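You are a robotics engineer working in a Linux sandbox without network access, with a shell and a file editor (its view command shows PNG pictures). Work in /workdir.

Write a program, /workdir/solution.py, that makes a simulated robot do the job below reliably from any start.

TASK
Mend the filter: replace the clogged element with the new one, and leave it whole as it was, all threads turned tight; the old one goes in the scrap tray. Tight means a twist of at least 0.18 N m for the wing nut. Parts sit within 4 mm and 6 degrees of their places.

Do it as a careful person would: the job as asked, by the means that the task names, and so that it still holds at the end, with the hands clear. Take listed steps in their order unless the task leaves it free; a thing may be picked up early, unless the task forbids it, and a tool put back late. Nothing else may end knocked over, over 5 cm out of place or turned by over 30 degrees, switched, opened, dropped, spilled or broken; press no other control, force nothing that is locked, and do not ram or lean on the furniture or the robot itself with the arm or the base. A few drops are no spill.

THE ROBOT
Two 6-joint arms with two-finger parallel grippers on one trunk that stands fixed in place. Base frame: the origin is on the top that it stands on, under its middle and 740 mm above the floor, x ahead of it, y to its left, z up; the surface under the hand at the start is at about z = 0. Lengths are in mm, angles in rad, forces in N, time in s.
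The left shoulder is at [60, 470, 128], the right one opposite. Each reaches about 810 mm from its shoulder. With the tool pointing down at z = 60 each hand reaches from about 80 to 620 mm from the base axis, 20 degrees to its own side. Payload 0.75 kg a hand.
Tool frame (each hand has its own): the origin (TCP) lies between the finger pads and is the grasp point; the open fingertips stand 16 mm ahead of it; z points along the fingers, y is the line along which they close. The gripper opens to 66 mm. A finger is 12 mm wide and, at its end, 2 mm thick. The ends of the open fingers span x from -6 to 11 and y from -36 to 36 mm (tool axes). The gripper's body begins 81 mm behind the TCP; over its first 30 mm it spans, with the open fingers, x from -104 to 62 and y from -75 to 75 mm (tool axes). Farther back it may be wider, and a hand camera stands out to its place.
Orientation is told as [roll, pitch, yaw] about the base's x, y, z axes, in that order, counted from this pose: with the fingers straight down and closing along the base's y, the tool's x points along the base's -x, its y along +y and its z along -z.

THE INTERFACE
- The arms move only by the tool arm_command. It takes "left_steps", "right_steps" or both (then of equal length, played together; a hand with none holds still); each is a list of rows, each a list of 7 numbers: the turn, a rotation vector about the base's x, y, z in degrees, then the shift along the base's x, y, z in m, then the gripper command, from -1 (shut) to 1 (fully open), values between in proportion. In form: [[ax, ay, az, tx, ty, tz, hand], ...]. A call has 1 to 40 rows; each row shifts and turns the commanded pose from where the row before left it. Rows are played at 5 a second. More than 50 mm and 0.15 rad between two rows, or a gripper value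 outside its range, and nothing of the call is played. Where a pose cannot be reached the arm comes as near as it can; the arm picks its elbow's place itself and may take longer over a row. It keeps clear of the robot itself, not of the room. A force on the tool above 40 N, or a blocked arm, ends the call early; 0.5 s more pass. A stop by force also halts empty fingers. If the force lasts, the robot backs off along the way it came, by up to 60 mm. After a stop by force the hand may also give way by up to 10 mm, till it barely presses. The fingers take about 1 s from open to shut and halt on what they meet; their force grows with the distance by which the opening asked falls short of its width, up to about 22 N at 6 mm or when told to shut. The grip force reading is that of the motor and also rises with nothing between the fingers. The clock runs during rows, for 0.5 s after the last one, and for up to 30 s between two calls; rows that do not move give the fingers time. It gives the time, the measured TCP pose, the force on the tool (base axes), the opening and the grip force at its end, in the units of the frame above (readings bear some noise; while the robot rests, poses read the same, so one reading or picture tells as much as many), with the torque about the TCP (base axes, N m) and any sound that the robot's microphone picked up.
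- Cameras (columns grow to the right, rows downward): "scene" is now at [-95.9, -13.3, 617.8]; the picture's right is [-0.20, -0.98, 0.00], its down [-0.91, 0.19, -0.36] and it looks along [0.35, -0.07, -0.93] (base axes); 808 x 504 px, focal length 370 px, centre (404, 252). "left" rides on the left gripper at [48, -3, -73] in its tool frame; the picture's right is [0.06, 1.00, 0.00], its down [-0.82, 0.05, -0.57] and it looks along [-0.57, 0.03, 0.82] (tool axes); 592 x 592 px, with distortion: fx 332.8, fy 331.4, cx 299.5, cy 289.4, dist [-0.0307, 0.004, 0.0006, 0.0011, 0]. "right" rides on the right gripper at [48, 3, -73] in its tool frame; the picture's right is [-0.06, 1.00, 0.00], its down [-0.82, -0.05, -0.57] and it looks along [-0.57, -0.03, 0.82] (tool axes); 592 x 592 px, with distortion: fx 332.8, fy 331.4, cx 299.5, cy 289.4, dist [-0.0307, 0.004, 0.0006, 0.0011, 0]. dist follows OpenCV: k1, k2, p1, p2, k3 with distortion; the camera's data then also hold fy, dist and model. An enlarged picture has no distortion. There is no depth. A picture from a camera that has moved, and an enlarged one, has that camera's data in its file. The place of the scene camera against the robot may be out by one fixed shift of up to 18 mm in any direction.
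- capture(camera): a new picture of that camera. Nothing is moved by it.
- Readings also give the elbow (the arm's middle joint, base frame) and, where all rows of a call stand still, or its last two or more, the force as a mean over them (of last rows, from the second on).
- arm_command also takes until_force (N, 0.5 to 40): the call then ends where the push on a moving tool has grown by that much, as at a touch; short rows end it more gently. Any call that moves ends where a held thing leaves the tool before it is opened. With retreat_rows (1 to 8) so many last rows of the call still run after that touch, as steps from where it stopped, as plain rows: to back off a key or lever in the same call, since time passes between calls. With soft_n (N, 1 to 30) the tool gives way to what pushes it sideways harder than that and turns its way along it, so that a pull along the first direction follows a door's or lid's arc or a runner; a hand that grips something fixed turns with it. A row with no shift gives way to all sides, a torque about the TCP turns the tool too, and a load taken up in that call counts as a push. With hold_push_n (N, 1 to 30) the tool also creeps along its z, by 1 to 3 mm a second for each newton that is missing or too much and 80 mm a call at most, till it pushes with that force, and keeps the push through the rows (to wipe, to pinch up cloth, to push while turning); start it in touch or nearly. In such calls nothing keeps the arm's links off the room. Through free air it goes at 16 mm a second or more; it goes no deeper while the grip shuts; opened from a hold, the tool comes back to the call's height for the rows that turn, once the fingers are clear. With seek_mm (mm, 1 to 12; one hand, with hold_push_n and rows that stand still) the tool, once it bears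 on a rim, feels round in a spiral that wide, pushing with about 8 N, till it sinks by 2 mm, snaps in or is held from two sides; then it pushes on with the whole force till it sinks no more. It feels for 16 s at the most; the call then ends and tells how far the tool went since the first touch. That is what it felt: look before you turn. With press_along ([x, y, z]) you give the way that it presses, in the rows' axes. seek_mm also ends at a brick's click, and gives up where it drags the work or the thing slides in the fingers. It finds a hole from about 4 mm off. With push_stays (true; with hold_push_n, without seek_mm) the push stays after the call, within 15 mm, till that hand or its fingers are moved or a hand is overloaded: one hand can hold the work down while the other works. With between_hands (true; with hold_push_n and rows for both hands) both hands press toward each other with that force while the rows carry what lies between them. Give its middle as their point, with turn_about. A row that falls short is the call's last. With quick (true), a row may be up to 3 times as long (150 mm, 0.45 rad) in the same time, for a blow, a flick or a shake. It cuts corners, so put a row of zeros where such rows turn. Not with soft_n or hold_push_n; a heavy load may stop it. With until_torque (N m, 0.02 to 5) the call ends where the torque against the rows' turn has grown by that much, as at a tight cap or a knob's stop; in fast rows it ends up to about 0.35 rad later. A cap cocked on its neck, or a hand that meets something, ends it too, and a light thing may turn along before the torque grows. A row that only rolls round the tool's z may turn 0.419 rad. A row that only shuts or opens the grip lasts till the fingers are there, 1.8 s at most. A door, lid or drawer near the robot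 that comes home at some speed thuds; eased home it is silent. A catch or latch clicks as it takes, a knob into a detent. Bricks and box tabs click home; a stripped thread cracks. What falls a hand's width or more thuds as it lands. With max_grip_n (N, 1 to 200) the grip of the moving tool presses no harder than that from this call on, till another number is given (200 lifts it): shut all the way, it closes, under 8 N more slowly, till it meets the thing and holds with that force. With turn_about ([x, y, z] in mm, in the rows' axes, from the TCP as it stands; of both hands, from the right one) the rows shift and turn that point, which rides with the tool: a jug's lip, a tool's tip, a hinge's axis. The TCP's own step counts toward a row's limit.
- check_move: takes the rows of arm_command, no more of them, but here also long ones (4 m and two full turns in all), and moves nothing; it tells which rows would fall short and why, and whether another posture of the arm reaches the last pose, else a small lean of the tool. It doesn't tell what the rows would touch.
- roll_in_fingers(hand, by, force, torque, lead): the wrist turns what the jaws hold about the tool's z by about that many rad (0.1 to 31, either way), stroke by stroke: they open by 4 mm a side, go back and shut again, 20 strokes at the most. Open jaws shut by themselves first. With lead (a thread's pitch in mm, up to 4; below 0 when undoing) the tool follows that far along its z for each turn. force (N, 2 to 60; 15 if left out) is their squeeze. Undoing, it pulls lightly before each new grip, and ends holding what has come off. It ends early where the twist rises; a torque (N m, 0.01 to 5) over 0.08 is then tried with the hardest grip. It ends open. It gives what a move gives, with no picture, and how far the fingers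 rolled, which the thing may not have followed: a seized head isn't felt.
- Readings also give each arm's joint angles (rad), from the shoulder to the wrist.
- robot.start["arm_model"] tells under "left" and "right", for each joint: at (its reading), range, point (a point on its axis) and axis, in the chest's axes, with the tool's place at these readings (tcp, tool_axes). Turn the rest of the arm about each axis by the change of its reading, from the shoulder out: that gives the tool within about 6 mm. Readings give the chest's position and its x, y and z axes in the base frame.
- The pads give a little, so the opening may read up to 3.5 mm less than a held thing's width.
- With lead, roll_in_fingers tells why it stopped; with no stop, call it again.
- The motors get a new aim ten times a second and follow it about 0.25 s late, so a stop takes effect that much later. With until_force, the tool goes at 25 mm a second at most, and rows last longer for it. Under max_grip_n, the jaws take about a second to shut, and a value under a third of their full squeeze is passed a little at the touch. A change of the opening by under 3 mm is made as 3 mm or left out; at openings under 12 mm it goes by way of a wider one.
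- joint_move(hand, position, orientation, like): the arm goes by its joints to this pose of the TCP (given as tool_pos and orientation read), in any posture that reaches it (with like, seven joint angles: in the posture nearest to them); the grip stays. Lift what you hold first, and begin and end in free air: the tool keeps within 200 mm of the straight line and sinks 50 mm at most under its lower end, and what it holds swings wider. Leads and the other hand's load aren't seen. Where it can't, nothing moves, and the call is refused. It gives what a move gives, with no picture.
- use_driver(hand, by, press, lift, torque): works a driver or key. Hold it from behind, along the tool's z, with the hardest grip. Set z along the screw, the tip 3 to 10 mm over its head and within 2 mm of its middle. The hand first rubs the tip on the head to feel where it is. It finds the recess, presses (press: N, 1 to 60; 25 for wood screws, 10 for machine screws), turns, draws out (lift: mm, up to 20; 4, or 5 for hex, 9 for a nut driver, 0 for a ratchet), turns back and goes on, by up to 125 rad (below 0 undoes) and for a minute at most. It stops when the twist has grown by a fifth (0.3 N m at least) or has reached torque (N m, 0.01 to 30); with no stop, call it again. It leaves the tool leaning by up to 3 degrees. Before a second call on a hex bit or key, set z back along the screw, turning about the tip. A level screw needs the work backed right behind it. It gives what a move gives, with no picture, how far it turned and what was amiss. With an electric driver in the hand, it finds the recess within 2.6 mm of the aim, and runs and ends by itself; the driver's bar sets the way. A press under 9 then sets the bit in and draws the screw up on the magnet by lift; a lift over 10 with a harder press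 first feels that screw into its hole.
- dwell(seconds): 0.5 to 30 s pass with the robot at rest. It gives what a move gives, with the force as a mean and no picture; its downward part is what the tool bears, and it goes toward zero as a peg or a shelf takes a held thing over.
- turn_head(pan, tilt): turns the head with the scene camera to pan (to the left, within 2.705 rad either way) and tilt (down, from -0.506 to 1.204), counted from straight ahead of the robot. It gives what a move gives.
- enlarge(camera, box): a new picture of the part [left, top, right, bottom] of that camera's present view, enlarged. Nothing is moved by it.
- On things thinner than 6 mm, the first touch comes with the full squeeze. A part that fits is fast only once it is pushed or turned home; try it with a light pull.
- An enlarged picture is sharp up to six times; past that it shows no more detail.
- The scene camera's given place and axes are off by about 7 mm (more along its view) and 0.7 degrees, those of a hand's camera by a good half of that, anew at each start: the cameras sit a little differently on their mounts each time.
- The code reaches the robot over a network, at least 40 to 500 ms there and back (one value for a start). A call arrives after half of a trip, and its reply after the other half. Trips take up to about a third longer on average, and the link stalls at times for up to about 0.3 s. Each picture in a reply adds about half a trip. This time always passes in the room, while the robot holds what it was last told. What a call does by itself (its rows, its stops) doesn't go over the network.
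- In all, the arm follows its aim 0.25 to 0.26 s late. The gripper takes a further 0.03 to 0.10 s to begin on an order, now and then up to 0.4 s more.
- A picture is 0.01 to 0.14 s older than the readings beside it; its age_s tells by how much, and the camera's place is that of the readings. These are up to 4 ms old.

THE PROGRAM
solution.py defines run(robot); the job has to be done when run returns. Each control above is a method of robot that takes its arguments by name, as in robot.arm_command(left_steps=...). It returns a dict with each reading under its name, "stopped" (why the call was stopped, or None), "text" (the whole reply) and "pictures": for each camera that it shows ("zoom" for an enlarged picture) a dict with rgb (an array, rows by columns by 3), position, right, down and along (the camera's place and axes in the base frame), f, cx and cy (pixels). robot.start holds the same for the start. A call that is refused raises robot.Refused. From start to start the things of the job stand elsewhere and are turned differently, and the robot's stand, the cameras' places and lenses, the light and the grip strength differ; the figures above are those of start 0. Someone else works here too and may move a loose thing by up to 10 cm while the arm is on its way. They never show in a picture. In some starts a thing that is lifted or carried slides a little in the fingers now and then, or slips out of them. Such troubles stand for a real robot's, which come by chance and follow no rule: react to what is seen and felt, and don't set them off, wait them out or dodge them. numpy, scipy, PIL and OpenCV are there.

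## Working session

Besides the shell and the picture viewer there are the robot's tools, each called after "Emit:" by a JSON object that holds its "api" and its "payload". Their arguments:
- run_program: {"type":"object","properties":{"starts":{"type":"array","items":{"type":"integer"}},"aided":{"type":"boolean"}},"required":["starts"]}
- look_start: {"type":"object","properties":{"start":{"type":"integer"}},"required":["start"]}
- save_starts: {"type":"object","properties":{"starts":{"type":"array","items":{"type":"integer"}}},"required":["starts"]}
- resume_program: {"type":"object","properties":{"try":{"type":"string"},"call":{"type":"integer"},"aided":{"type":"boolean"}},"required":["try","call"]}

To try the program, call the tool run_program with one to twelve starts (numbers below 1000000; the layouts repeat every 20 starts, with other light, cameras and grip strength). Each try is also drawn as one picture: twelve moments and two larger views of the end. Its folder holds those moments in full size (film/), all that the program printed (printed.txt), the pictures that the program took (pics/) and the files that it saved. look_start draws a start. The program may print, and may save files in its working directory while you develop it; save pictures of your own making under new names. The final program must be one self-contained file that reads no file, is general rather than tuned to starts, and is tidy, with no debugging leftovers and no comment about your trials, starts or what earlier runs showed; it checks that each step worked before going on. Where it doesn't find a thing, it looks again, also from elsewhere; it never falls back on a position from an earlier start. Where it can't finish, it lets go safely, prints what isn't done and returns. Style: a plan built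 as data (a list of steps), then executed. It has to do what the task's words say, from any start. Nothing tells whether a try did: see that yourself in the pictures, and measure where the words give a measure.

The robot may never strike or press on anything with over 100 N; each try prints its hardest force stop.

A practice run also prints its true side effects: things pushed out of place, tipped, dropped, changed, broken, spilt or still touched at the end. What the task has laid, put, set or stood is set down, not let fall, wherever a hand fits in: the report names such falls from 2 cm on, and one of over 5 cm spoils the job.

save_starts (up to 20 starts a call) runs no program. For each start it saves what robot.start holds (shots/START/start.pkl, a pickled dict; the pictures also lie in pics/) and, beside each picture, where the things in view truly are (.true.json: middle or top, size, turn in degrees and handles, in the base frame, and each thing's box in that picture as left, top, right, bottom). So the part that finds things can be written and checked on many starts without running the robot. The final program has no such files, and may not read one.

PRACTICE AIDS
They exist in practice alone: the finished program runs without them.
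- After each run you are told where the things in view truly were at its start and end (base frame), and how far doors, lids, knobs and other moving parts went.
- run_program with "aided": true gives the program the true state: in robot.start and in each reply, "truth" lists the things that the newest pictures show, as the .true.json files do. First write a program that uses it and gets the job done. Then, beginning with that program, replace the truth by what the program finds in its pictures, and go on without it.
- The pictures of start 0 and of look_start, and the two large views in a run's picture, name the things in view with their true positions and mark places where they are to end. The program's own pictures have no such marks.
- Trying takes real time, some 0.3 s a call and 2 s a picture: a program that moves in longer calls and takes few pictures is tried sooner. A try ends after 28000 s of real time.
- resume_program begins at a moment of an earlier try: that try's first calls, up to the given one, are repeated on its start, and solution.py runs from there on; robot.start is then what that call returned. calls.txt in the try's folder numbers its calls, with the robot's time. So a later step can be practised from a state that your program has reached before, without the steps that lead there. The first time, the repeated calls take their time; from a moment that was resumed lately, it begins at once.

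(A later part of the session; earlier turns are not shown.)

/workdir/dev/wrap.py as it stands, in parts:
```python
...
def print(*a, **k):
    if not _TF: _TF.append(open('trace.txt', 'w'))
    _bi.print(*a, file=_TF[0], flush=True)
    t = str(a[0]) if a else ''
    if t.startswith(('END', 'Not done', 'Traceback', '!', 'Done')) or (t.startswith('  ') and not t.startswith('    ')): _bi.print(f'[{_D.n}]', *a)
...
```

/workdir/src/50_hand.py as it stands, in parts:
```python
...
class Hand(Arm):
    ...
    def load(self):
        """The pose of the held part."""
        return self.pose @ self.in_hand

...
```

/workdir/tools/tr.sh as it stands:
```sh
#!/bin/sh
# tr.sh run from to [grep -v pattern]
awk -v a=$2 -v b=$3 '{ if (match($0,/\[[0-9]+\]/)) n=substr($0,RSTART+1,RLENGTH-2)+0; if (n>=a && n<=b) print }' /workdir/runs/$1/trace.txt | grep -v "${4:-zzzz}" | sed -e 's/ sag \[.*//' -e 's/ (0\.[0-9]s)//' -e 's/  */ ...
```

Emit:
{"api": "run_program", "payload": {"starts": [32,33,34,35,36,37,38,39,40,41,42,43], "aided": true}}

```text
start 32: the program ran to its end; ended at 395 s after 207 calls; force stops 7, the hardest at 48 N; side effects: none; picture: runs/023_start32/film.png
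truly, at the start (base frame, mm): new element middle [46.0, -91.0, 33.0], turned -7.0 degrees; filter cover middle [200.0, 0.0, 110.0], turned -90.0 degrees; wing nut middle [200.0, 0.0, 156.0], turned -90.0 degrees; scrap tray top [200.0, 270.0, 4.0], turned -90.0 degrees; scrap tray middle [200.0, 270.0, 15.0], turned -90.0 degrees; fuel filter box middle [520.0, -455.0, 45.0], turned -93.0 degrees; fuel filter box middle [510.0, -550.0, 45.0], turned -85.0 degrees; diesel filter leaflet middle [429.0, -109.0, 133.0], turned -81.0 degrees
truly, at the end (base frame, mm): new element middle [46.0, -91.0, 33.0], turned -7.0 degrees; hold-down spring middle [87.0, -191.0, 8.0], turned 178.0 degrees; filter cover middle [208.0, -194.0, 34.0], turned -106.0 degrees; wing nut middle [50.0, 130.0, 12.0], turned -74.0 degrees; clogged element middle [201.0, -1.0, 73.0], turned -93.0 degrees; scrap tray top [200.0, 270.0, 4.0], turned -90.0 degrees; scrap tray middle [200.0, 270.0, 15.0], turned -90.0 degrees; spray can middle [510.0, 560.0, 100.0], turned -90.0 degrees; fuel filter box middle [520.0, -455.0, 45.0], turned -93.0 degrees; fuel filter box middle [510.0, -550.0, 45.0], turned -85.0 degrees
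[196]   the hand met something on its way
[197]   the hand met something on its way
[198]   the hand met something on its way
[199]   the hand met something on its way
[200]   the hand met something on its way
[201]   the hand met something on its way
[202]   the hand met something on its way
[202]   the arm does not reach so far
[202]   the arm does not reach so far
[202]   the arm does not reach so far
[202] Not done: put the clogged element in the scrap tray; fit the new element; put the spring back; put the cover back; put the wing nut on; tighten the wing nut; take the hands clear
[202]   the arm does not reach so far
[202]   the arm does not reach so far
[202]   there is no free place for the clogged element
[202]   there is no free place for the clogged element
[202]   there is no free place for the clogged element
[202]   there is no free place for the clogged element
[202]   there is no free place for the clogged element
[202]   there is no free place for the clogged element
[202]   there is no free place for the clogged element
[202]   there is no free place for the clogged element
[207] END calls 207 sim 395.2 real 352 cpu 19

start 33: the program ran to its end; ended at 759 s after 527 calls; force stops 0; side effects: none; picture: runs/023_start33/film.png
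truly, at the start (base frame, mm): new element middle [160.0, -169.0, 33.0], turned -84.0 degrees; filter cover middle [300.0, -100.0, 110.0], turned -90.0 degrees; wing nut middle [300.0, -100.0, 156.0], turned -90.0 degrees; scrap tray top [300.0, 170.0, 4.0], turned -90.0 degrees; diesel filter leaflet middle [524.0, -84.0, 133.0], turned -101.0 degrees; spray can middle [610.0, 460.0, 100.0], turned -90.0 degrees; scrap tray middle [300.0, 170.0, 15.0], turned -90.0 degrees
truly, at the end (base frame, mm): filter cover middle [300.0, -99.0, 110.0], turned -74.0 degrees; wing nut middle [300.0, -100.0, 156.0], turned -150.0 degrees; clogged element middle [299.0, 168.0, 37.0], turned -44.0 degrees; scrap tray top [300.0, 170.0, 4.0], turned -90.0 degrees; scrap tray middle [300.0, 170.0, 15.0], turned -90.0 degrees
[522] ! twist_home True M 0.53 friction 0.10
[527] Done: the filter is mended.
[527] END calls 527 sim 759.2 real 786 cpu 34

start 34: the program ran to its end; ended at 749 s after 525 calls; force stops 0; side effects: none; picture: runs/023_start34/film.png
truly, at the start (base frame, mm): new element middle [266.0, -226.0, 33.0], turned 0.0 degrees; filter cover middle [350.0, -50.0, 110.0], turned -90.0 degrees; wing nut middle [350.0, -50.0, 156.0], turned -90.0 degrees; scrap tray top [350.0, 220.0, 4.0], turned -90.0 degrees; scrap tray middle [350.0, 220.0, 15.0], turned -90.0 degrees; diesel filter leaflet middle [593.0, 45.0, 133.0], turned -87.0 degrees
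truly, at the end (base frame, mm): filter cover middle [351.0, -50.0, 110.0], turned -90.0 degrees; wing nut middle [350.0, -50.0, 156.0], turned 25.0 degrees; clogged element middle [353.0, 217.0, 37.0], turned -76.0 degrees; scrap tray top [350.0, 220.0, 4.0], turned -90.0 degrees; scrap tray middle [350.0, 220.0, 15.0], turned -90.0 degrees
[520] ! twist_home True M 0.48 friction 0.11
[525] Done: the filter is mended.
[525] END calls 525 sim 748.6 real 761 cpu 31

start 35: the program ran to its end; ended at 750 s after 484 calls; force stops 0; side effects: none; picture: runs/023_start35/film.png
truly, at the start (base frame, mm): new element middle [268.0, -185.0, 33.0], turned 78.0 degrees; filter cover middle [300.0, -50.0, 110.0], turned -90.0 degrees; wing nut middle [300.0, -50.0, 156.0], turned -90.0 degrees; scrap tray top [300.0, 220.0, 4.0], turned -90.0 degrees; diesel filter leaflet middle [513.0, -111.0, 133.0], turned -84.0 degrees; scrap tray middle [300.0, 220.0, 15.0], turned -90.0 degrees
truly, at the end (base frame, mm): new element middle [301.0, -51.0, 73.0], turned 93.0 degrees; filter cover middle [300.0, -50.0, 110.0], turned -90.0 degrees; wing nut middle [300.0, -50.0, 156.0], turned 46.0 degrees; clogged element middle [303.0, 219.0, 37.0], turned -73.0 degrees; scrap tray top [300.0, 220.0, 4.0], turned -90.0 degrees; scrap tray middle [300.0, 220.0, 15.0], turned -90.0 degrees
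[479] ! twist_home True M 0.55 friction 0.12
[484] Done: the filter is mended.
[484] END calls 484 sim 750.3 real 770 cpu 33

start 36: the program ran to its end; ended at 975 s after 639 calls; force stops 0; side effects: none; picture: runs/023_start36/film.png
truly, at the start (base frame, mm): new element middle [190.0, -188.0, 33.0], turned -71.0 degrees; filter cover middle [350.0, -50.0, 110.0], turned -90.0 degrees; wing nut middle [350.0, -50.0, 156.0], turned -90.0 degrees; scrap tray top [350.0, 220.0, 4.0], turned -90.0 degrees; scrap tray middle [350.0, 220.0, 15.0], turned -90.0 degrees; diesel filter leaflet middle [563.0, -16.0, 133.0], turned -89.0 degrees
truly, at the end (base frame, mm): new element middle [351.0, -49.0, 73.0], turned -71.0 degrees; filter cover middle [349.0, -51.0, 110.0], turned -90.0 degrees; wing nut middle [350.0, -50.0, 156.0], turned 48.0 degrees; clogged element middle [355.0, 223.0, 37.0], turned -74.0 degrees; scrap tray top [350.0, 223.0, 4.0], turned -90.0 degrees; scrap tray middle [350.0, 223.0, 15.0], turned -90.0 degrees
[366]   the wing nut is not where it was
[410]   the fingers did not shut on the wing nut
[439]   the hand met something on its way
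[634] ! twist_home True M 0.49 friction 0.11
[639] Done: the filter is mended.
[639] END calls 639 sim 974.6 real 953 cpu 47

start 37: the program ran to its end; ended at 787 s after 460 calls; force stops 0; side effects: none; picture: runs/023_start37/film.png
truly, at the start (base frame, mm): new element middle [122.0, -128.0, 33.0], turned -46.0 degrees; filter cover middle [200.0, 0.0, 110.0], turned -90.0 degrees; wing nut middle [200.0, 0.0, 156.0], turned -90.0 degrees; scrap tray top [200.0, 270.0, 4.0], turned -90.0 degrees; scrap tray middle [200.0, 270.0, 15.0], turned -90.0 degrees; fuel filter box middle [520.0, -455.0, 45.0], turned -93.0 degrees; fuel filter box middle [510.0, -550.0, 45.0], turned -85.0 degrees; diesel filter leaflet middle [416.0, -118.0, 133.0], turned -90.0 degrees
truly, at the end (base frame, mm): filter cover middle [200.0, 0.0, 110.0], turned -90.0 degrees; wing nut middle [200.0, 0.0, 156.0], turned -130.0 degrees; clogged element middle [201.0, 269.0, 37.0], turned -60.0 degrees; scrap tray top [200.0, 270.0, 4.0], turned -90.0 degrees; scrap tray middle [200.0, 270.0, 15.0], turned -90.0 degrees; spray can middle [510.0, 560.0, 100.0], turned -90.0 degrees; fuel filter box middle [520.0, -455.0, 45.0], turned -93.0 degrees; fuel filter box middle [510.0, -550.0, 45.0], turned -85.0 degrees
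[455] ! twist_home True M 0.49 friction 0.11
[460] Done: the filter is mended.
[460] END calls 460 sim 787.0 real 765 cpu 29

start 38: the program ran to its end; ended at 842 s after 487 calls; force stops 0; side effects: none; picture: runs/023_start38/film.png
truly, at the start (base frame, mm): new element middle [271.0, -183.0, 33.0], turned 34.0 degrees; filter cover middle [250.0, -50.0, 110.0], turned -90.0 degrees; wing nut middle [250.0, -50.0, 156.0], turned -90.0 degrees; scrap tray top [250.0, 220.0, 4.0], turned -90.0 degrees; diesel filter leaflet middle [479.0, -20.0, 133.0], turned -91.0 degrees; scrap tray middle [250.0, 220.0, 15.0], turned -90.0 degrees
truly, at the end (base frame, mm): new element middle [252.0, -50.0, 73.0], turned -23.0 degrees; filter cover middle [251.0, -49.0, 110.0], turned -90.0 degrees; wing nut middle [250.0, -50.0, 156.0], turned 70.0 degrees; clogged element middle [253.0, 216.0, 37.0], turned -60.0 degrees; scrap tray top [250.0, 220.0, 4.0], turned -90.0 degrees; scrap tray middle [250.0, 220.0, 15.0], turned -90.0 degrees; spray can middle [560.0, 510.0, 100.0], turned -90.0 degrees
[100]   the wing nut has slipped out of the fingers
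[482] ! twist_home True M 0.47 friction 0.10
[487] Done: the filter is mended.
[487] END calls 487 sim 841.9 real 825 cpu 34

start 39: the program ran to its end; ended at 764 s after 476 calls; force stops 0; side effects: none; picture: runs/023_start39/film.png
truly, at the start (base frame, mm): new element middle [154.0, -323.0, 33.0], turned -74.0 degrees; filter cover middle [200.0, 0.0, 110.0], turned -90.0 degrees; wing nut middle [200.0, 0.0, 156.0], turned -90.0 degrees; scrap tray top [200.0, 270.0, 4.0], turned -90.0 degrees; diesel filter leaflet middle [455.0, -123.0, 133.0], turned -90.0 degrees; scrap tray middle [200.0, 270.0, 15.0], turned -90.0 degrees
truly, at the end (base frame, mm): filter cover middle [200.0, 0.0, 110.0], turned -81.0 degrees; wing nut middle [200.0, 0.0, 156.0], turned -88.0 degrees; clogged element middle [202.0, 273.0, 37.0], turned -74.0 degrees; scrap tray top [200.0, 270.0, 4.0], turned -90.0 degrees; scrap tray middle [200.0, 270.0, 15.0], turned -90.0 degrees; spray can middle [510.0, 560.0, 100.0], turned -90.0 degrees; fuel filter box middle [520.0, -455.0, 45.0], turned -93.0 degrees
[177]   the spring has slipped out of the fingers
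[471] ! twist_home True M 0.54 friction 0.10
[476] Done: the filter is mended.
[476] END calls 476 sim 764.3 real 749 cpu 29

start 40: the program ran to its end; ended at 729 s after 494 calls; force stops 0; side effects: none; picture: runs/023_start40/film.png
truly, at the start (base frame, mm): new element middle [42.0, -318.0, 33.0], turned 135.0 degrees; filter cover middle [150.0, -100.0, 110.0], turned -90.0 degrees; wing nut middle [150.0, -100.0, 156.0], turned -90.0 degrees; scrap tray top [150.0, 170.0, 4.0], turned -90.0 degrees; spray can middle [460.0, 460.0, 100.0], turned -90.0 degrees; diesel filter leaflet middle [363.0, -208.0, 133.0], turned -81.0 degrees; fuel filter box middle [470.0, -555.0, 45.0], turned -93.0 degrees; fuel filter box middle [460.0, -650.0, 45.0], turned -85.0 degrees
truly, at the end (base frame, mm): filter cover middle [150.0, -100.0, 110.0], turned -91.0 degrees; wing nut middle [150.0, -100.0, 156.0], turned -133.0 degrees; clogged element middle [150.0, 165.0, 37.0], turned -91.0 degrees; spray can middle [460.0, 460.0, 100.0], turned -90.0 degrees; diesel filter leaflet middle [363.0, -208.0, 133.0], turned -81.0 degrees; fuel filter box middle [470.0, -555.0, 45.0], turned -93.0 degrees; scrap tray middle [150.0, 170.0, 15.0], turned -90.0 degrees; fuel filter box middle [460.0, -650.0, 45.0], turned -85.0 degrees
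[489] ! twist_home True M 0.55 friction 0.11
[494] Done: the filter is mended.
[494] END calls 494 sim 728.9 real 768 cpu 32

start 41: the program ran to its end; ended at 710 s after 487 calls; force stops 0; side effects: none; picture: runs/023_start41/film.png
truly, at the start (base frame, mm): new element middle [141.0, -156.0, 33.0], turned 17.0 degrees; filter cover middle [150.0, 0.0, 110.0], turned -90.0 degrees; wing nut middle [150.0, 0.0, 156.0], turned -90.0 degrees; scrap tray top [150.0, 270.0, 4.0], turned -90.0 degrees; fuel filter box middle [470.0, -455.0, 45.0], turned -93.0 degrees; fuel filter box middle [460.0, -550.0, 45.0], turned -85.0 degrees; scrap tray middle [150.0, 270.0, 15.0], turned -90.0 degrees; diesel filter leaflet middle [385.0, -85.0, 133.0], turned -89.0 degrees
truly, at the end (base frame, mm): filter cover middle [149.0, 0.0, 110.0], turned -90.0 degrees; wing nut middle [150.0, 0.0, 156.0], turned -104.0 degrees; clogged element middle [152.0, 268.0, 37.0], turned -89.0 degrees; scrap tray top [150.0, 270.0, 4.0], turned -90.0 degrees; scrap tray middle [150.0, 270.0, 15.0], turned -90.0 degrees; spray can middle [460.0, 560.0, 100.0], turned -90.0 degrees; fuel filter box middle [470.0, -455.0, 45.0], turned -93.0 degrees; fuel filter box middle [460.0, -550.0, 45.0], turned -85.0 degrees
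[258]   the spring is not where it was
[482] ! twist_home True M 0.62 friction 0.09
[487] Done: the filter is mended.
[487] END calls 487 sim 709.8 real 741 cpu 31

start 42: the program ran to its end; ended at 761 s after 487 calls; force stops 0; side effects: none; picture: runs/023_start42/film.png
truly, at the start (base frame, mm): new element middle [194.0, -181.0, 33.0], turned -36.0 degrees; filter cover middle [250.0, 100.0, 110.0], turned -90.0 degrees; wing nut middle [250.0, 100.0, 156.0], turned -90.0 degrees; scrap tray top [250.0, 370.0, 4.0], turned -90.0 degrees; scrap tray middle [250.0, 370.0, 15.0], turned -90.0 degrees; fuel filter box middle [560.0, -450.0, 45.0], turned -85.0 degrees; diesel filter leaflet middle [452.0, 42.0, 133.0], turned -80.0 degrees; fuel filter box middle [570.0, -355.0, 45.0], turned -93.0 degrees
truly, at the end (base frame, mm): filter cover middle [250.0, 99.0, 110.0], turned -91.0 degrees; wing nut middle [250.0, 100.0, 156.0], turned 92.0 degrees; clogged element middle [252.0, 372.0, 37.0], turned -59.0 degrees; scrap tray top [250.0, 370.0, 4.0], turned -90.0 degrees; scrap tray middle [250.0, 370.0, 15.0], turned -90.0 degrees
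[482] ! twist_home True M 0.51 friction 0.09
[487] Done: the filter is mended.
[487] END calls 487 sim 761.1 real 782 cpu 30

start 43: the program ran to its end; ended at 786 s after 469 calls; force stops 0; side effects: none; picture: runs/023_start43/film.png
truly, at the start (base frame, mm): new element middle [151.0, -200.0, 33.0], turned -95.0 degrees; filter cover middle [150.0, 0.0, 110.0], turned -90.0 degrees; wing nut middle [150.0, 0.0, 156.0], turned -90.0 degrees; scrap tray top [150.0, 270.0, 4.0], turned -90.0 degrees; diesel filter leaflet middle [374.0, 65.0, 133.0], turned -80.0 degrees; scrap tray middle [150.0, 270.0, 15.0], turned -90.0 degrees
truly, at the end (base frame, mm): filter cover middle [150.0, 1.0, 110.0], turned -90.0 degrees; wing nut middle [150.0, 0.0, 156.0], turned -91.0 degrees; clogged element middle [153.0, 269.0, 37.0], turned -89.0 degrees; scrap tray top [150.0, 270.0, 4.0], turned -90.0 degrees; scrap tray middle [150.0, 270.0, 15.0], turned -90.0 degrees; spray can middle [460.0, 560.0, 100.0], turned -90.0 degrees; fuel filter box middle [470.0, -455.0, 45.0], turned -93.0 degrees; fuel filter box middle [460.0, -550.0, 45.0], turned -85.0 degrees
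[464] ! twist_home True M 0.65 friction 0.11
[469] Done: the filter is mended.
[469] END calls 469 sim 786.0 real 786 cpu 30
```

```bash
cd /workdir && W=260 sh tools/tr.sh 023_start32 165 210
```

```text
 [165] 304s pin share 0.97 moved [-0.2 -0. -0.5] at [212.6 -6.7 -0.5] tilt [ 0. -0.] yaw 0 
 [165] 304s sight spring share 0.84 moved [-0. 0. -0.9] at [212.8 -6.7 106.2] tilt [0.1 0.3] yaw 2 TRUE[165] [200.0, 0.0] z[106.0, 122.0] yaw-90.0 tilt0
 [165] 304s settle miss [-0.3 0.3 1.4] r at [212.5 -6.4 126.1] yaw 75 J6 -0.06 o 66.0 F [1. 1.8 2.7] M [-0.1, -0.06, 0.05] off [ 13.2 -11.3 0.5]
 [166] 307s opening r at [212.6 -7.6 124.2] yaw 75 J6 -0.05 o 27.8 F [-0.5 -3.8 0.2] M [0.13, 0.06, 0.1] off [ 13.2 -11.3 0.5]
 [168] 310s see_load spring share 0.71 moved [-0. 0.3 0.7] at [-1. 0.3 18.7] tilt [-0.2 -0.1] yaw 73 TRUE[168] [199.0, 0.0] z[168.0, 184.0] yaw-89.0 tilt0
 [168] 310s see_load spring share 0.78 moved [-0.3 0.2 0.9] at [-0.6 0.2 18.9] tilt [-4.4 -0.4] yaw 74 TRUE[168] [199.0, 0.0] z[168.0, 184.0] yaw-89.0 tilt0
 landing {'onward': True} (array([ 100., -200., 0.]), 0, -30)
 [169] 318s cross miss [-0.9 0.9 1.3] r at [ 98.1 -198.9 100.3] yaw -30 J6 2.00 o 27.0 F [0.4 1.2 1.6] M [-0.05, 0.03, 0.07] load [ 99.1 -198.9 81.6] [ 0.1 -0.8] off [ 13.2 -11.3 0.5]
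 [170] 318s see_load spring share 0.79 moved [-0.2 -0. 1.6] at [-1.1 0.3 20.3] tilt [-1. -0.1] yaw 73 TRUE[170] [85.0, -192.0] z[80.0, 97.0] yaw178.0 tilt1
 [170] 318s see_load spring share 0.81 moved [-0.2 0.2 2.2] at [-1. 0.2 20.2] tilt [-1.3 0.1] yaw 73 TRUE[170] [85.0, -192.0] z[80.0, 97.0] yaw178.0 tilt1
 [171] 321s settle miss [0.2 1.2 0.6] r at [ 99. -198.4 35.1] yaw -30 J6 2.01 o 27.0 F [-0.1 1. 2.9] M [-0.11, 0.05, 0.03] load [ 100. -198.7 14.8] [ 1. -0.7] off [ 13.2 -11.3 0.5]
 [172] STOP row 9 (right hand): UF | [] [85.3, -187.0, 19.2] [-0.2, 0.9, -0.3] [0.04, -0.03, 0.01]
 [173] STOP row 3 (right hand): UF | [] [85.3, -186.6, 19.2] [-0.8, -1.0, -0.5] [0.09, -0.02, -0.01]
 [173] 325s touch_down True r at [ 98.5 -197.9 19.7] yaw -30 J6 2.02 o 27.0 F [-0.8 -1. -0.5] M [0.09, -0.02, -0.01] load [ 99.6 -198.1 -0.6] [ 0.7 -1. ] off [ 13.2 -11.3 0.5]
 [174] 327s opening r at [ 99.2 -197.9 19.7] yaw -30 J6 2.02 o 66.0 F [-0.7 -0.2 0.3] M [-0.06, 0.02, 0.05] load [ 100.3 -198.1 -0.6] [ 0.7 -1. ] off [ 13.2 -11.3 0.5]
 [177] 330s sight spring share 0.80 moved [-0.2 0.5 0.5] at [ 99.5 -198. 0.5] tilt [1.2 0.9] yaw -103 TRUE[177] [87.0, -191.0] z[0.0, 16.0] yaw178.0 tilt0
put the clogged element in the scrap tray
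=== STEP 5 at call 177, t=329.9
 [178] 337s cross miss [-1. -1.4 -0.3] r at [ 222.2 -445.1 349.8] yaw 45 J6 -0.56 o 66.0 F [-2.2 0.7 -5. ] M [0.0, -0.04, -0.08] off [ 13.2 -11.3 0.1]
 [180] 337s search_table share 0.79 moved [ 2.9 -2.7 -2.3] at [213.2 260.6 -2.3] tilt [-0.4 -0.6] yaw 0 
 route clogged element [212.8 -6.7 40. ] tilt 0 yaw 0 [213.2 260.6 4. ] ('left', 0, -75)
 [181] 345s cross miss [-1.1 0.4 -3.4] l at [211.8 -6.3 209.6] yaw -75 J6 0.07 o 66.0 F [-2.5 9.3 -3.7] M [0.0, -0.03, 0.11] off [18.5 2.9 -1.3]
 [182] 345s pin share 0.93 moved [-0.1 0.2 0.7] at [212.6 -6. 0.7] tilt [ 0.1 -0.4] yaw 1 
 [182] 345s sight clogged element share 0.66 moved [-1.4 2.2 2.6] at [210.7 -3. 42.7] tilt [ 1.5 -2.5] yaw 0 TRUE[182] [200.0, 0.0] z[40.0, 106.0] yaw-90.0 tilt0
 [183] 348s settle miss [-0. 0.1 -2.4] l at [212.8 -6.6 132.2] yaw -75 J6 0.09 o 66.0 F [ 0.7 -1. 2.8] M [0.09, -0.02, -0.05] off [18.3 3.6 -2. ]
 [184] 348s pin share 0.95 moved [ 0.2 -0.3 -0.3] at [213. -7.2 -0.3] tilt [-0. 0.2] yaw -0 
 [184] 348s sight clogged element share 0.67 moved [-1. 1.5 -1.6] at [211.3 -4.2 41.1] tilt [ 0.9 -1.6] yaw 1 TRUE[184] [200.0, 0.0] z[40.0, 106.0] yaw-90.0 tilt0
 [188] 356s ease_to True miss [ 0.4 0.6 -2.7] l at [213.3 -6.1 100.4] yaw -75 J6 0.08 o 66.0 F [ 0.4 -0.9 2.2] M [0.07, 0.0, -0.05] off [18.2 3.6 -1.6]
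 [191] 360s settle miss [ 0.3 -0.2 -0.8] l at [213.2 -6.9 102.3] yaw -75 J6 0.09 o 66.0 F [-1.1 6.4 -0.1] M [0.01, 0.04, 0.07] off [18.2 3.6 -1.6]
 [192] 360s pin share 0.90 moved [-0.5 0.4 -1.7] at [212.1 -6.1 -1.6] tilt [ 0.2 -0.2] yaw -0 
 [192] 360s sight clogged element share 0.58 moved [-1.6 2.3 0.5] at [210.4 -3. 41.6] tilt [ 1.4 -2.4] yaw 0 TRUE[192] [200.0, 0.0] z[40.0, 106.0] yaw-90.0 tilt0
 [192] 360s settle miss [ 0.7 -0.5 0.3] l at [213.6 -7.2 103.9] yaw -75 J6 0.09 o 66.0 F [-1.1 6.4 -0.1] M [0.01, 0.04, 0.07] off [18.6 3.3 0. ]
 [193] 362s opening l at [214. -8.1 103.1] yaw -75 J6 0.09 o 54.9 F [-0.2 -0.6 2.6] M [0.25, 0.09, 0.04] off [18.6 3.3 0. ]
 [194] STOP row 10 (left hand): the held thing left the tool; the commanded pose is now the measured one | [] [195.0, -11.7, 169.3] [2.0, -4.2, 3.8] [0.16, 0.24, -0.04]
 [195] 366s see_load clogged element share 0.21 moved [ 3.1 -0.3 5.3] at [ 4.9 -0.1 66.8] tilt [-0. -0.2] yaw -75 TRUE[195] [201.0, -1.0] z[40.0, 106.0] yaw-93.0 tilt0
 [195] 366s see_load clogged element share 0.22 moved [ 3. -0.3 5.9] at [ 4.8 -0.2 67.5] tilt [-0.1 -0.2] yaw -74 TRUE[195] [201.0, -1.0] z[40.0, 106.0] yaw-93.0 tilt0
 [196] STOP row 4 (left hand): the force on the tool passed its limit at 45 N (the readings are from after the stop); the commanded pose is now the measured one | ['stops so far: 1, the hardest at 45 N'] [195.1, -12.7, 168.8] [2.0, -8.0, 5.4] [0.22, 0.14, -0.0
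 the hand met something on its way
 landing {'onward': True} (array([380., 200., 0.]), 0, -30)
 [197] STOP row 4 (left hand): the force on the tool passed its limit at 42 N (the readings are from after the stop); the commanded pose is now the measured one | ['stops so far: 2, the hardest at 45 N'] [195.4, -13.3, 168.2] [1.6, -9.1, 7.2] [0.29, 0.09, -0.0
 the hand met something on its way
 landing {'onward': True} (array([-60., 120., 0.]), 0, 150)
 [198] STOP row 3 (left hand): the force on the tool passed its limit at 47 N (the readings are from after the stop); the commanded pose is now the measured one | ['stops so far: 3, the hardest at 47 N'] [195.3, -14.3, 167.5] [2.3, -8.7, 5.6] [0.14, 0.09, -0.0
 the hand met something on its way
 landing {'onward': True} (array([ 40., 240., 0.]), 0, -105)
 [199] STOP row 3 (left hand): the force on the tool passed its limit at 41 N (the readings are from after the stop); the commanded pose is now the measured one | ['stops so far: 4, the hardest at 47 N'] [195.2, -14.3, 167.5] [2.1, -10.4, 6.2] [0.31, 0.13, 0.0
 the hand met something on its way
 landing {'onward': True} (array([-40., 200., 0.]), 0, -120)
 [200] STOP row 3 (left hand): the force on the tool passed its limit at 43 N (the readings are from after the stop); the commanded pose is now the measured one | ['stops so far: 5, the hardest at 47 N'] [195.2, -14.6, 167.3] [3.2, -10.8, 6.5] [0.25, 0.09, 0.0
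 the hand met something on its way
 landing {'onward': True} (array([400., 280., 0.]), 0, -30)
 [201] STOP row 3 (left hand): the force on the tool passed its limit at 45 N (the readings are from after the stop); the commanded pose is now the measured one | ['stops so far: 6, the hardest at 47 N'] [195.2, -14.6, 167.4] [2.2, -12.0, 6.5] [0.21, 0.13, -0.
 the hand met something on its way
 landing {'onward': True} (array([-60., 280., 0.]), 0, -135)
 [202] STOP row 3 (left hand): the force on the tool passed its limit at 48 N (the readings are from after the stop); the commanded pose is now the measured one | ['stops so far: 7, the hardest at 48 N'] [195.1, -14.8, 167.3] [2.0, -12.7, 7.3] [0.2, 0.13, -0.0
 the hand met something on its way
 landing {'onward': True} (array([380., 360., 0.]), 0, -30)
 the arm does not reach so far
 landing {'onward': True} (array([460., 220., 0.]), 0, -45)
 the arm does not reach so far
 landing {'onward': True} (array([460., 340., 0.]), 0, -30)
 the arm does not reach so far
Not done: put the clogged element in the scrap tray; fit the new element; put the spring back; put the cover back; put the wing nut on; tighten the wing nut; take the hands clear
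=== STEP 11 at call 202, t=379.4
 landing {'onward': True} (array([280., 440., 0.]), 0, -15)
 the arm does not reach so far
 landing {'onward': True} (array([440., 420., 0.]), 0, -15)
 the arm does not reach so far
 landing {'onward': True} None
 landing {'onward': False} None
 there is no free place for the clogged element
 landing {'onward': True} None
 landing {'onward': False} None
 there is no free place for the clogged element
 landing {'onward': True} None
 landing {'onward': False} None
 there is no free place for the clogged element
 landing {'onward': True} None
 landing {'onward': False} None
 there is no free place for the clogged element
 landing {'onward': True} None
 landing {'onward': False} None
 there is no free place for the clogged element
 landing {'onward': True} None
 landing {'onward': False} None
 there is no free place for the clogged element
 landing {'onward': True} None
 landing {'onward': False} None
 there is no free place for the clogged element
 landing {'onward': True} None
 landing {'onward': False} None
 there is no free place for the clogged element
=== STEP 11 at call 202, t=379.4
 [203] STOP row 3 (left hand): UF | ['stops so far: 7, the hardest at 48 N'] [195.2, -14.6, 167.6] [3.2, -12.9, 7.5] [0.25, 0.1, -0.03]
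 [203] 383s touch_down True l at [213.8 -11.3 167.6] yaw -76 J6 0.05 o 7.2 F [ 3.2 -12.9 7.5] M [0.25, 0.1, -0.03] load [210.7 5.1 108.4] [ 2.5 -13.8] off [18.6 3.3 0. ]
 [204] 386s opening l at [213.2 -10.9 160.5] yaw -76 J6 0.05 o 65.5 F [ 2.1 -8.3 0.1] M [0.0, -0.02, -0.04] load [209.9 5.5 101.3] [ 2.7 -13.9] off [18.6 3.3 0. ]
 [207] 395s cross miss [-5.8 1.9 4.2] l at [222.8 437.6 354.2] yaw -45 J6 -0.44 o 65.5 F [ 0.3 -1.6 -2.7] M [0.01, -0.07, 0.1] off [18.6 3.3 0. ]
END calls 207 sim 395.2 real 352 cpu 19
```

View /workdir/runs/023_start32/film.png

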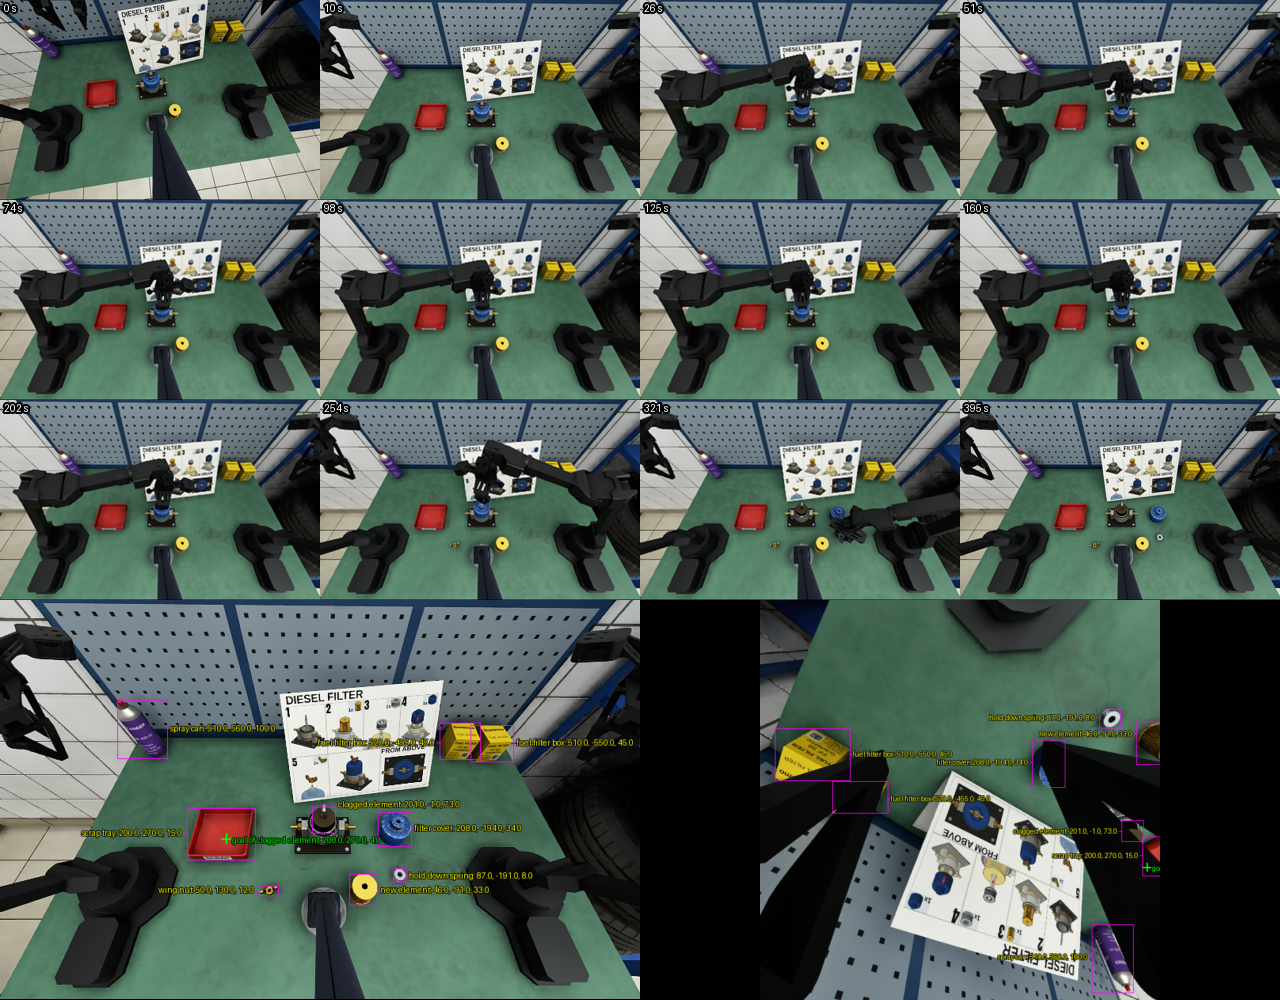

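```bash
cd /workdir && cat > /tmp/lost.py <<'E'
import pickle, glob, re
for f in sorted(glob.glob('runs/0[12]*_start*/log.pkl')):
    try: L = pickle.load(open(f,'rb'))
    except Exception as e: continue
    for i, r in enumerate(L):
        if 'left the tool' in (r.get('stopped') or ''):
            h = 'left' if 'left_steps' in r['args'] or r['args'].get('hand') == 'left' else 'right'
            prev = [x[h+'_opening'] for x in L[max(0,i-3):i] if h+'_opening' in x]
            nxt = [x[h+'_opening'] for x in L[i:i+4] if h+'_opening' in x]
            rows = r['args'].get(h+'_steps')
            print(f.split('/')[1], r['n'], r['name'], h, prev, nxt, r[h+'_tool_pos'], 'grip', rows and rows[0][6], [k for k in r['args'] if 'steps' not in k])
E
python3 /tmp/lost.py
```

```text
010_start7 62 arm_command right [65.9, 65.9, 32.3] [17.4, 17.4, 17.4, 17.4] [193.4, 4.6, 165.1] grip -1.0 []
010_start7 102 arm_command right [65.9, 65.9, 32.3] [17.4, 17.4, 17.4, 17.4] [197.3, 4.1, 161.7] grip -1.0 []
011_start8 33 arm_command left [57.6, 57.6, 41.6] [17.6, 57.6, 57.6, 17.8] [293.7, 96.0, 168.2] grip -1.0 []
015_start7 152 arm_command left [27.7, 27.7] [0.0, 0.0, 65.9] [135.8, 141.9, 102.1] grip -1.0 []
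017_start10 133 arm_command right [66.1, 66.1, 32.5] [0.0, 65.8, 65.8, 65.8] [252.7, -51.2, 181.4] grip -1.0 []
017_start12 335 arm_command right [16.8, 16.8] [0.0, 65.9, 65.9, 65.9] [207.9, -137.5, 165.4] grip -1.0 []
017_start8 384 arm_command left [66.0, 16.6] [0.0, 0.0, 0.0, 0.0] [308.5, 112.5, 166.7] grip -1.0 ['until_torque']
017_start9 107 arm_command right [16.8, 16.8] [0.0, 66.0, 66.0, 66.0] [231.2, -24.2, 204.0] grip -1.0 []
019_start2 134 arm_command left [65.8, 32.5] [0.0, 65.5, 65.5, 65.5] [251.4, 100.2, 180.3] grip -1.0 []
019_start4 151 arm_command left [32.7, 32.4] [0.0, 66.0, 66.0, 66.0] [39.4, 205.3, 153.4] grip -1.0 []
021_start13 369 arm_command right [52.9, 52.9] [33.1, 33.0, 65.5, 66.0] [73.4, -129.2, 70.8] grip -1.0 ['until_force']
021_start3 211 arm_command left [66.0, 54.9] [0.0, 65.8, 65.8, 65.8] [156.5, -1.6, 215.1] grip -1.0 []
021_start4 218 arm_command left [65.5, 33.1] [0.0, 66.0, 66.0, 66.0] [241.7, -3.7, 182.5] grip -1.0 []
022_start13 453 arm_command right [38.4, 38.5, 39.0] [0.0, 11.8, 12.0, 12.0] [231.6, 231.3, 38.1] grip -1.0 []
022_start2 402 arm_command right [54.4, 54.4] [0.0, 12.0, 12.0, 12.0] [190.1, -161.6, 152.7] grip -1.0 []
022_start24 571 arm_command right [39.7, 39.4] [0.0, 12.2, 12.2, 12.2] [13.0, 176.2, 127.0] grip -1.0 []
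022_start3 577 arm_command left [43.4, 43.4] [0.0, 12.0, 12.0, 12.0] [243.9, 110.8, 156.1] grip -1.0 []
022_start3 620 arm_command left [66.0, 43.4] [0.0, 12.0, 12.0, 12.0] [298.9, 369.1, 44.2] grip -1.0 []
022_start31 1337 arm_command right [16.5, 16.5] [0.0, 12.0, 12.0, 12.0] [76.6, -146.7, 65.1] grip -1.0 []
022_start7 648 arm_command right [16.6, 16.6] [0.0, 0.0, 12.0, 12.0] [-33.3, -144.7, 36.8] grip -1.0 []
022_start7 774 arm_command right [65.7, 65.7, 16.6] [0.0, 12.0, 12.0, 12.0] [-68.0, -104.0, 59.7] grip -1.0 []
023_start32 194 arm_command left [66.0, 54.9] [7.2, 7.3, 7.3] [195.0, -11.7, 169.3] grip -1.0 []
023_start38 100 arm_command right [16.6, 16.6, 16.6] [0.0, 12.0, 12.0, 12.0] [247.0, -47.7, 197.3] grip -1.0 []
023_start39 177 arm_command left [28.1, 28.1] [0.0, 12.0, 12.0, 12.0] [188.9, 121.8, 100.5] grip -1.0 []
```

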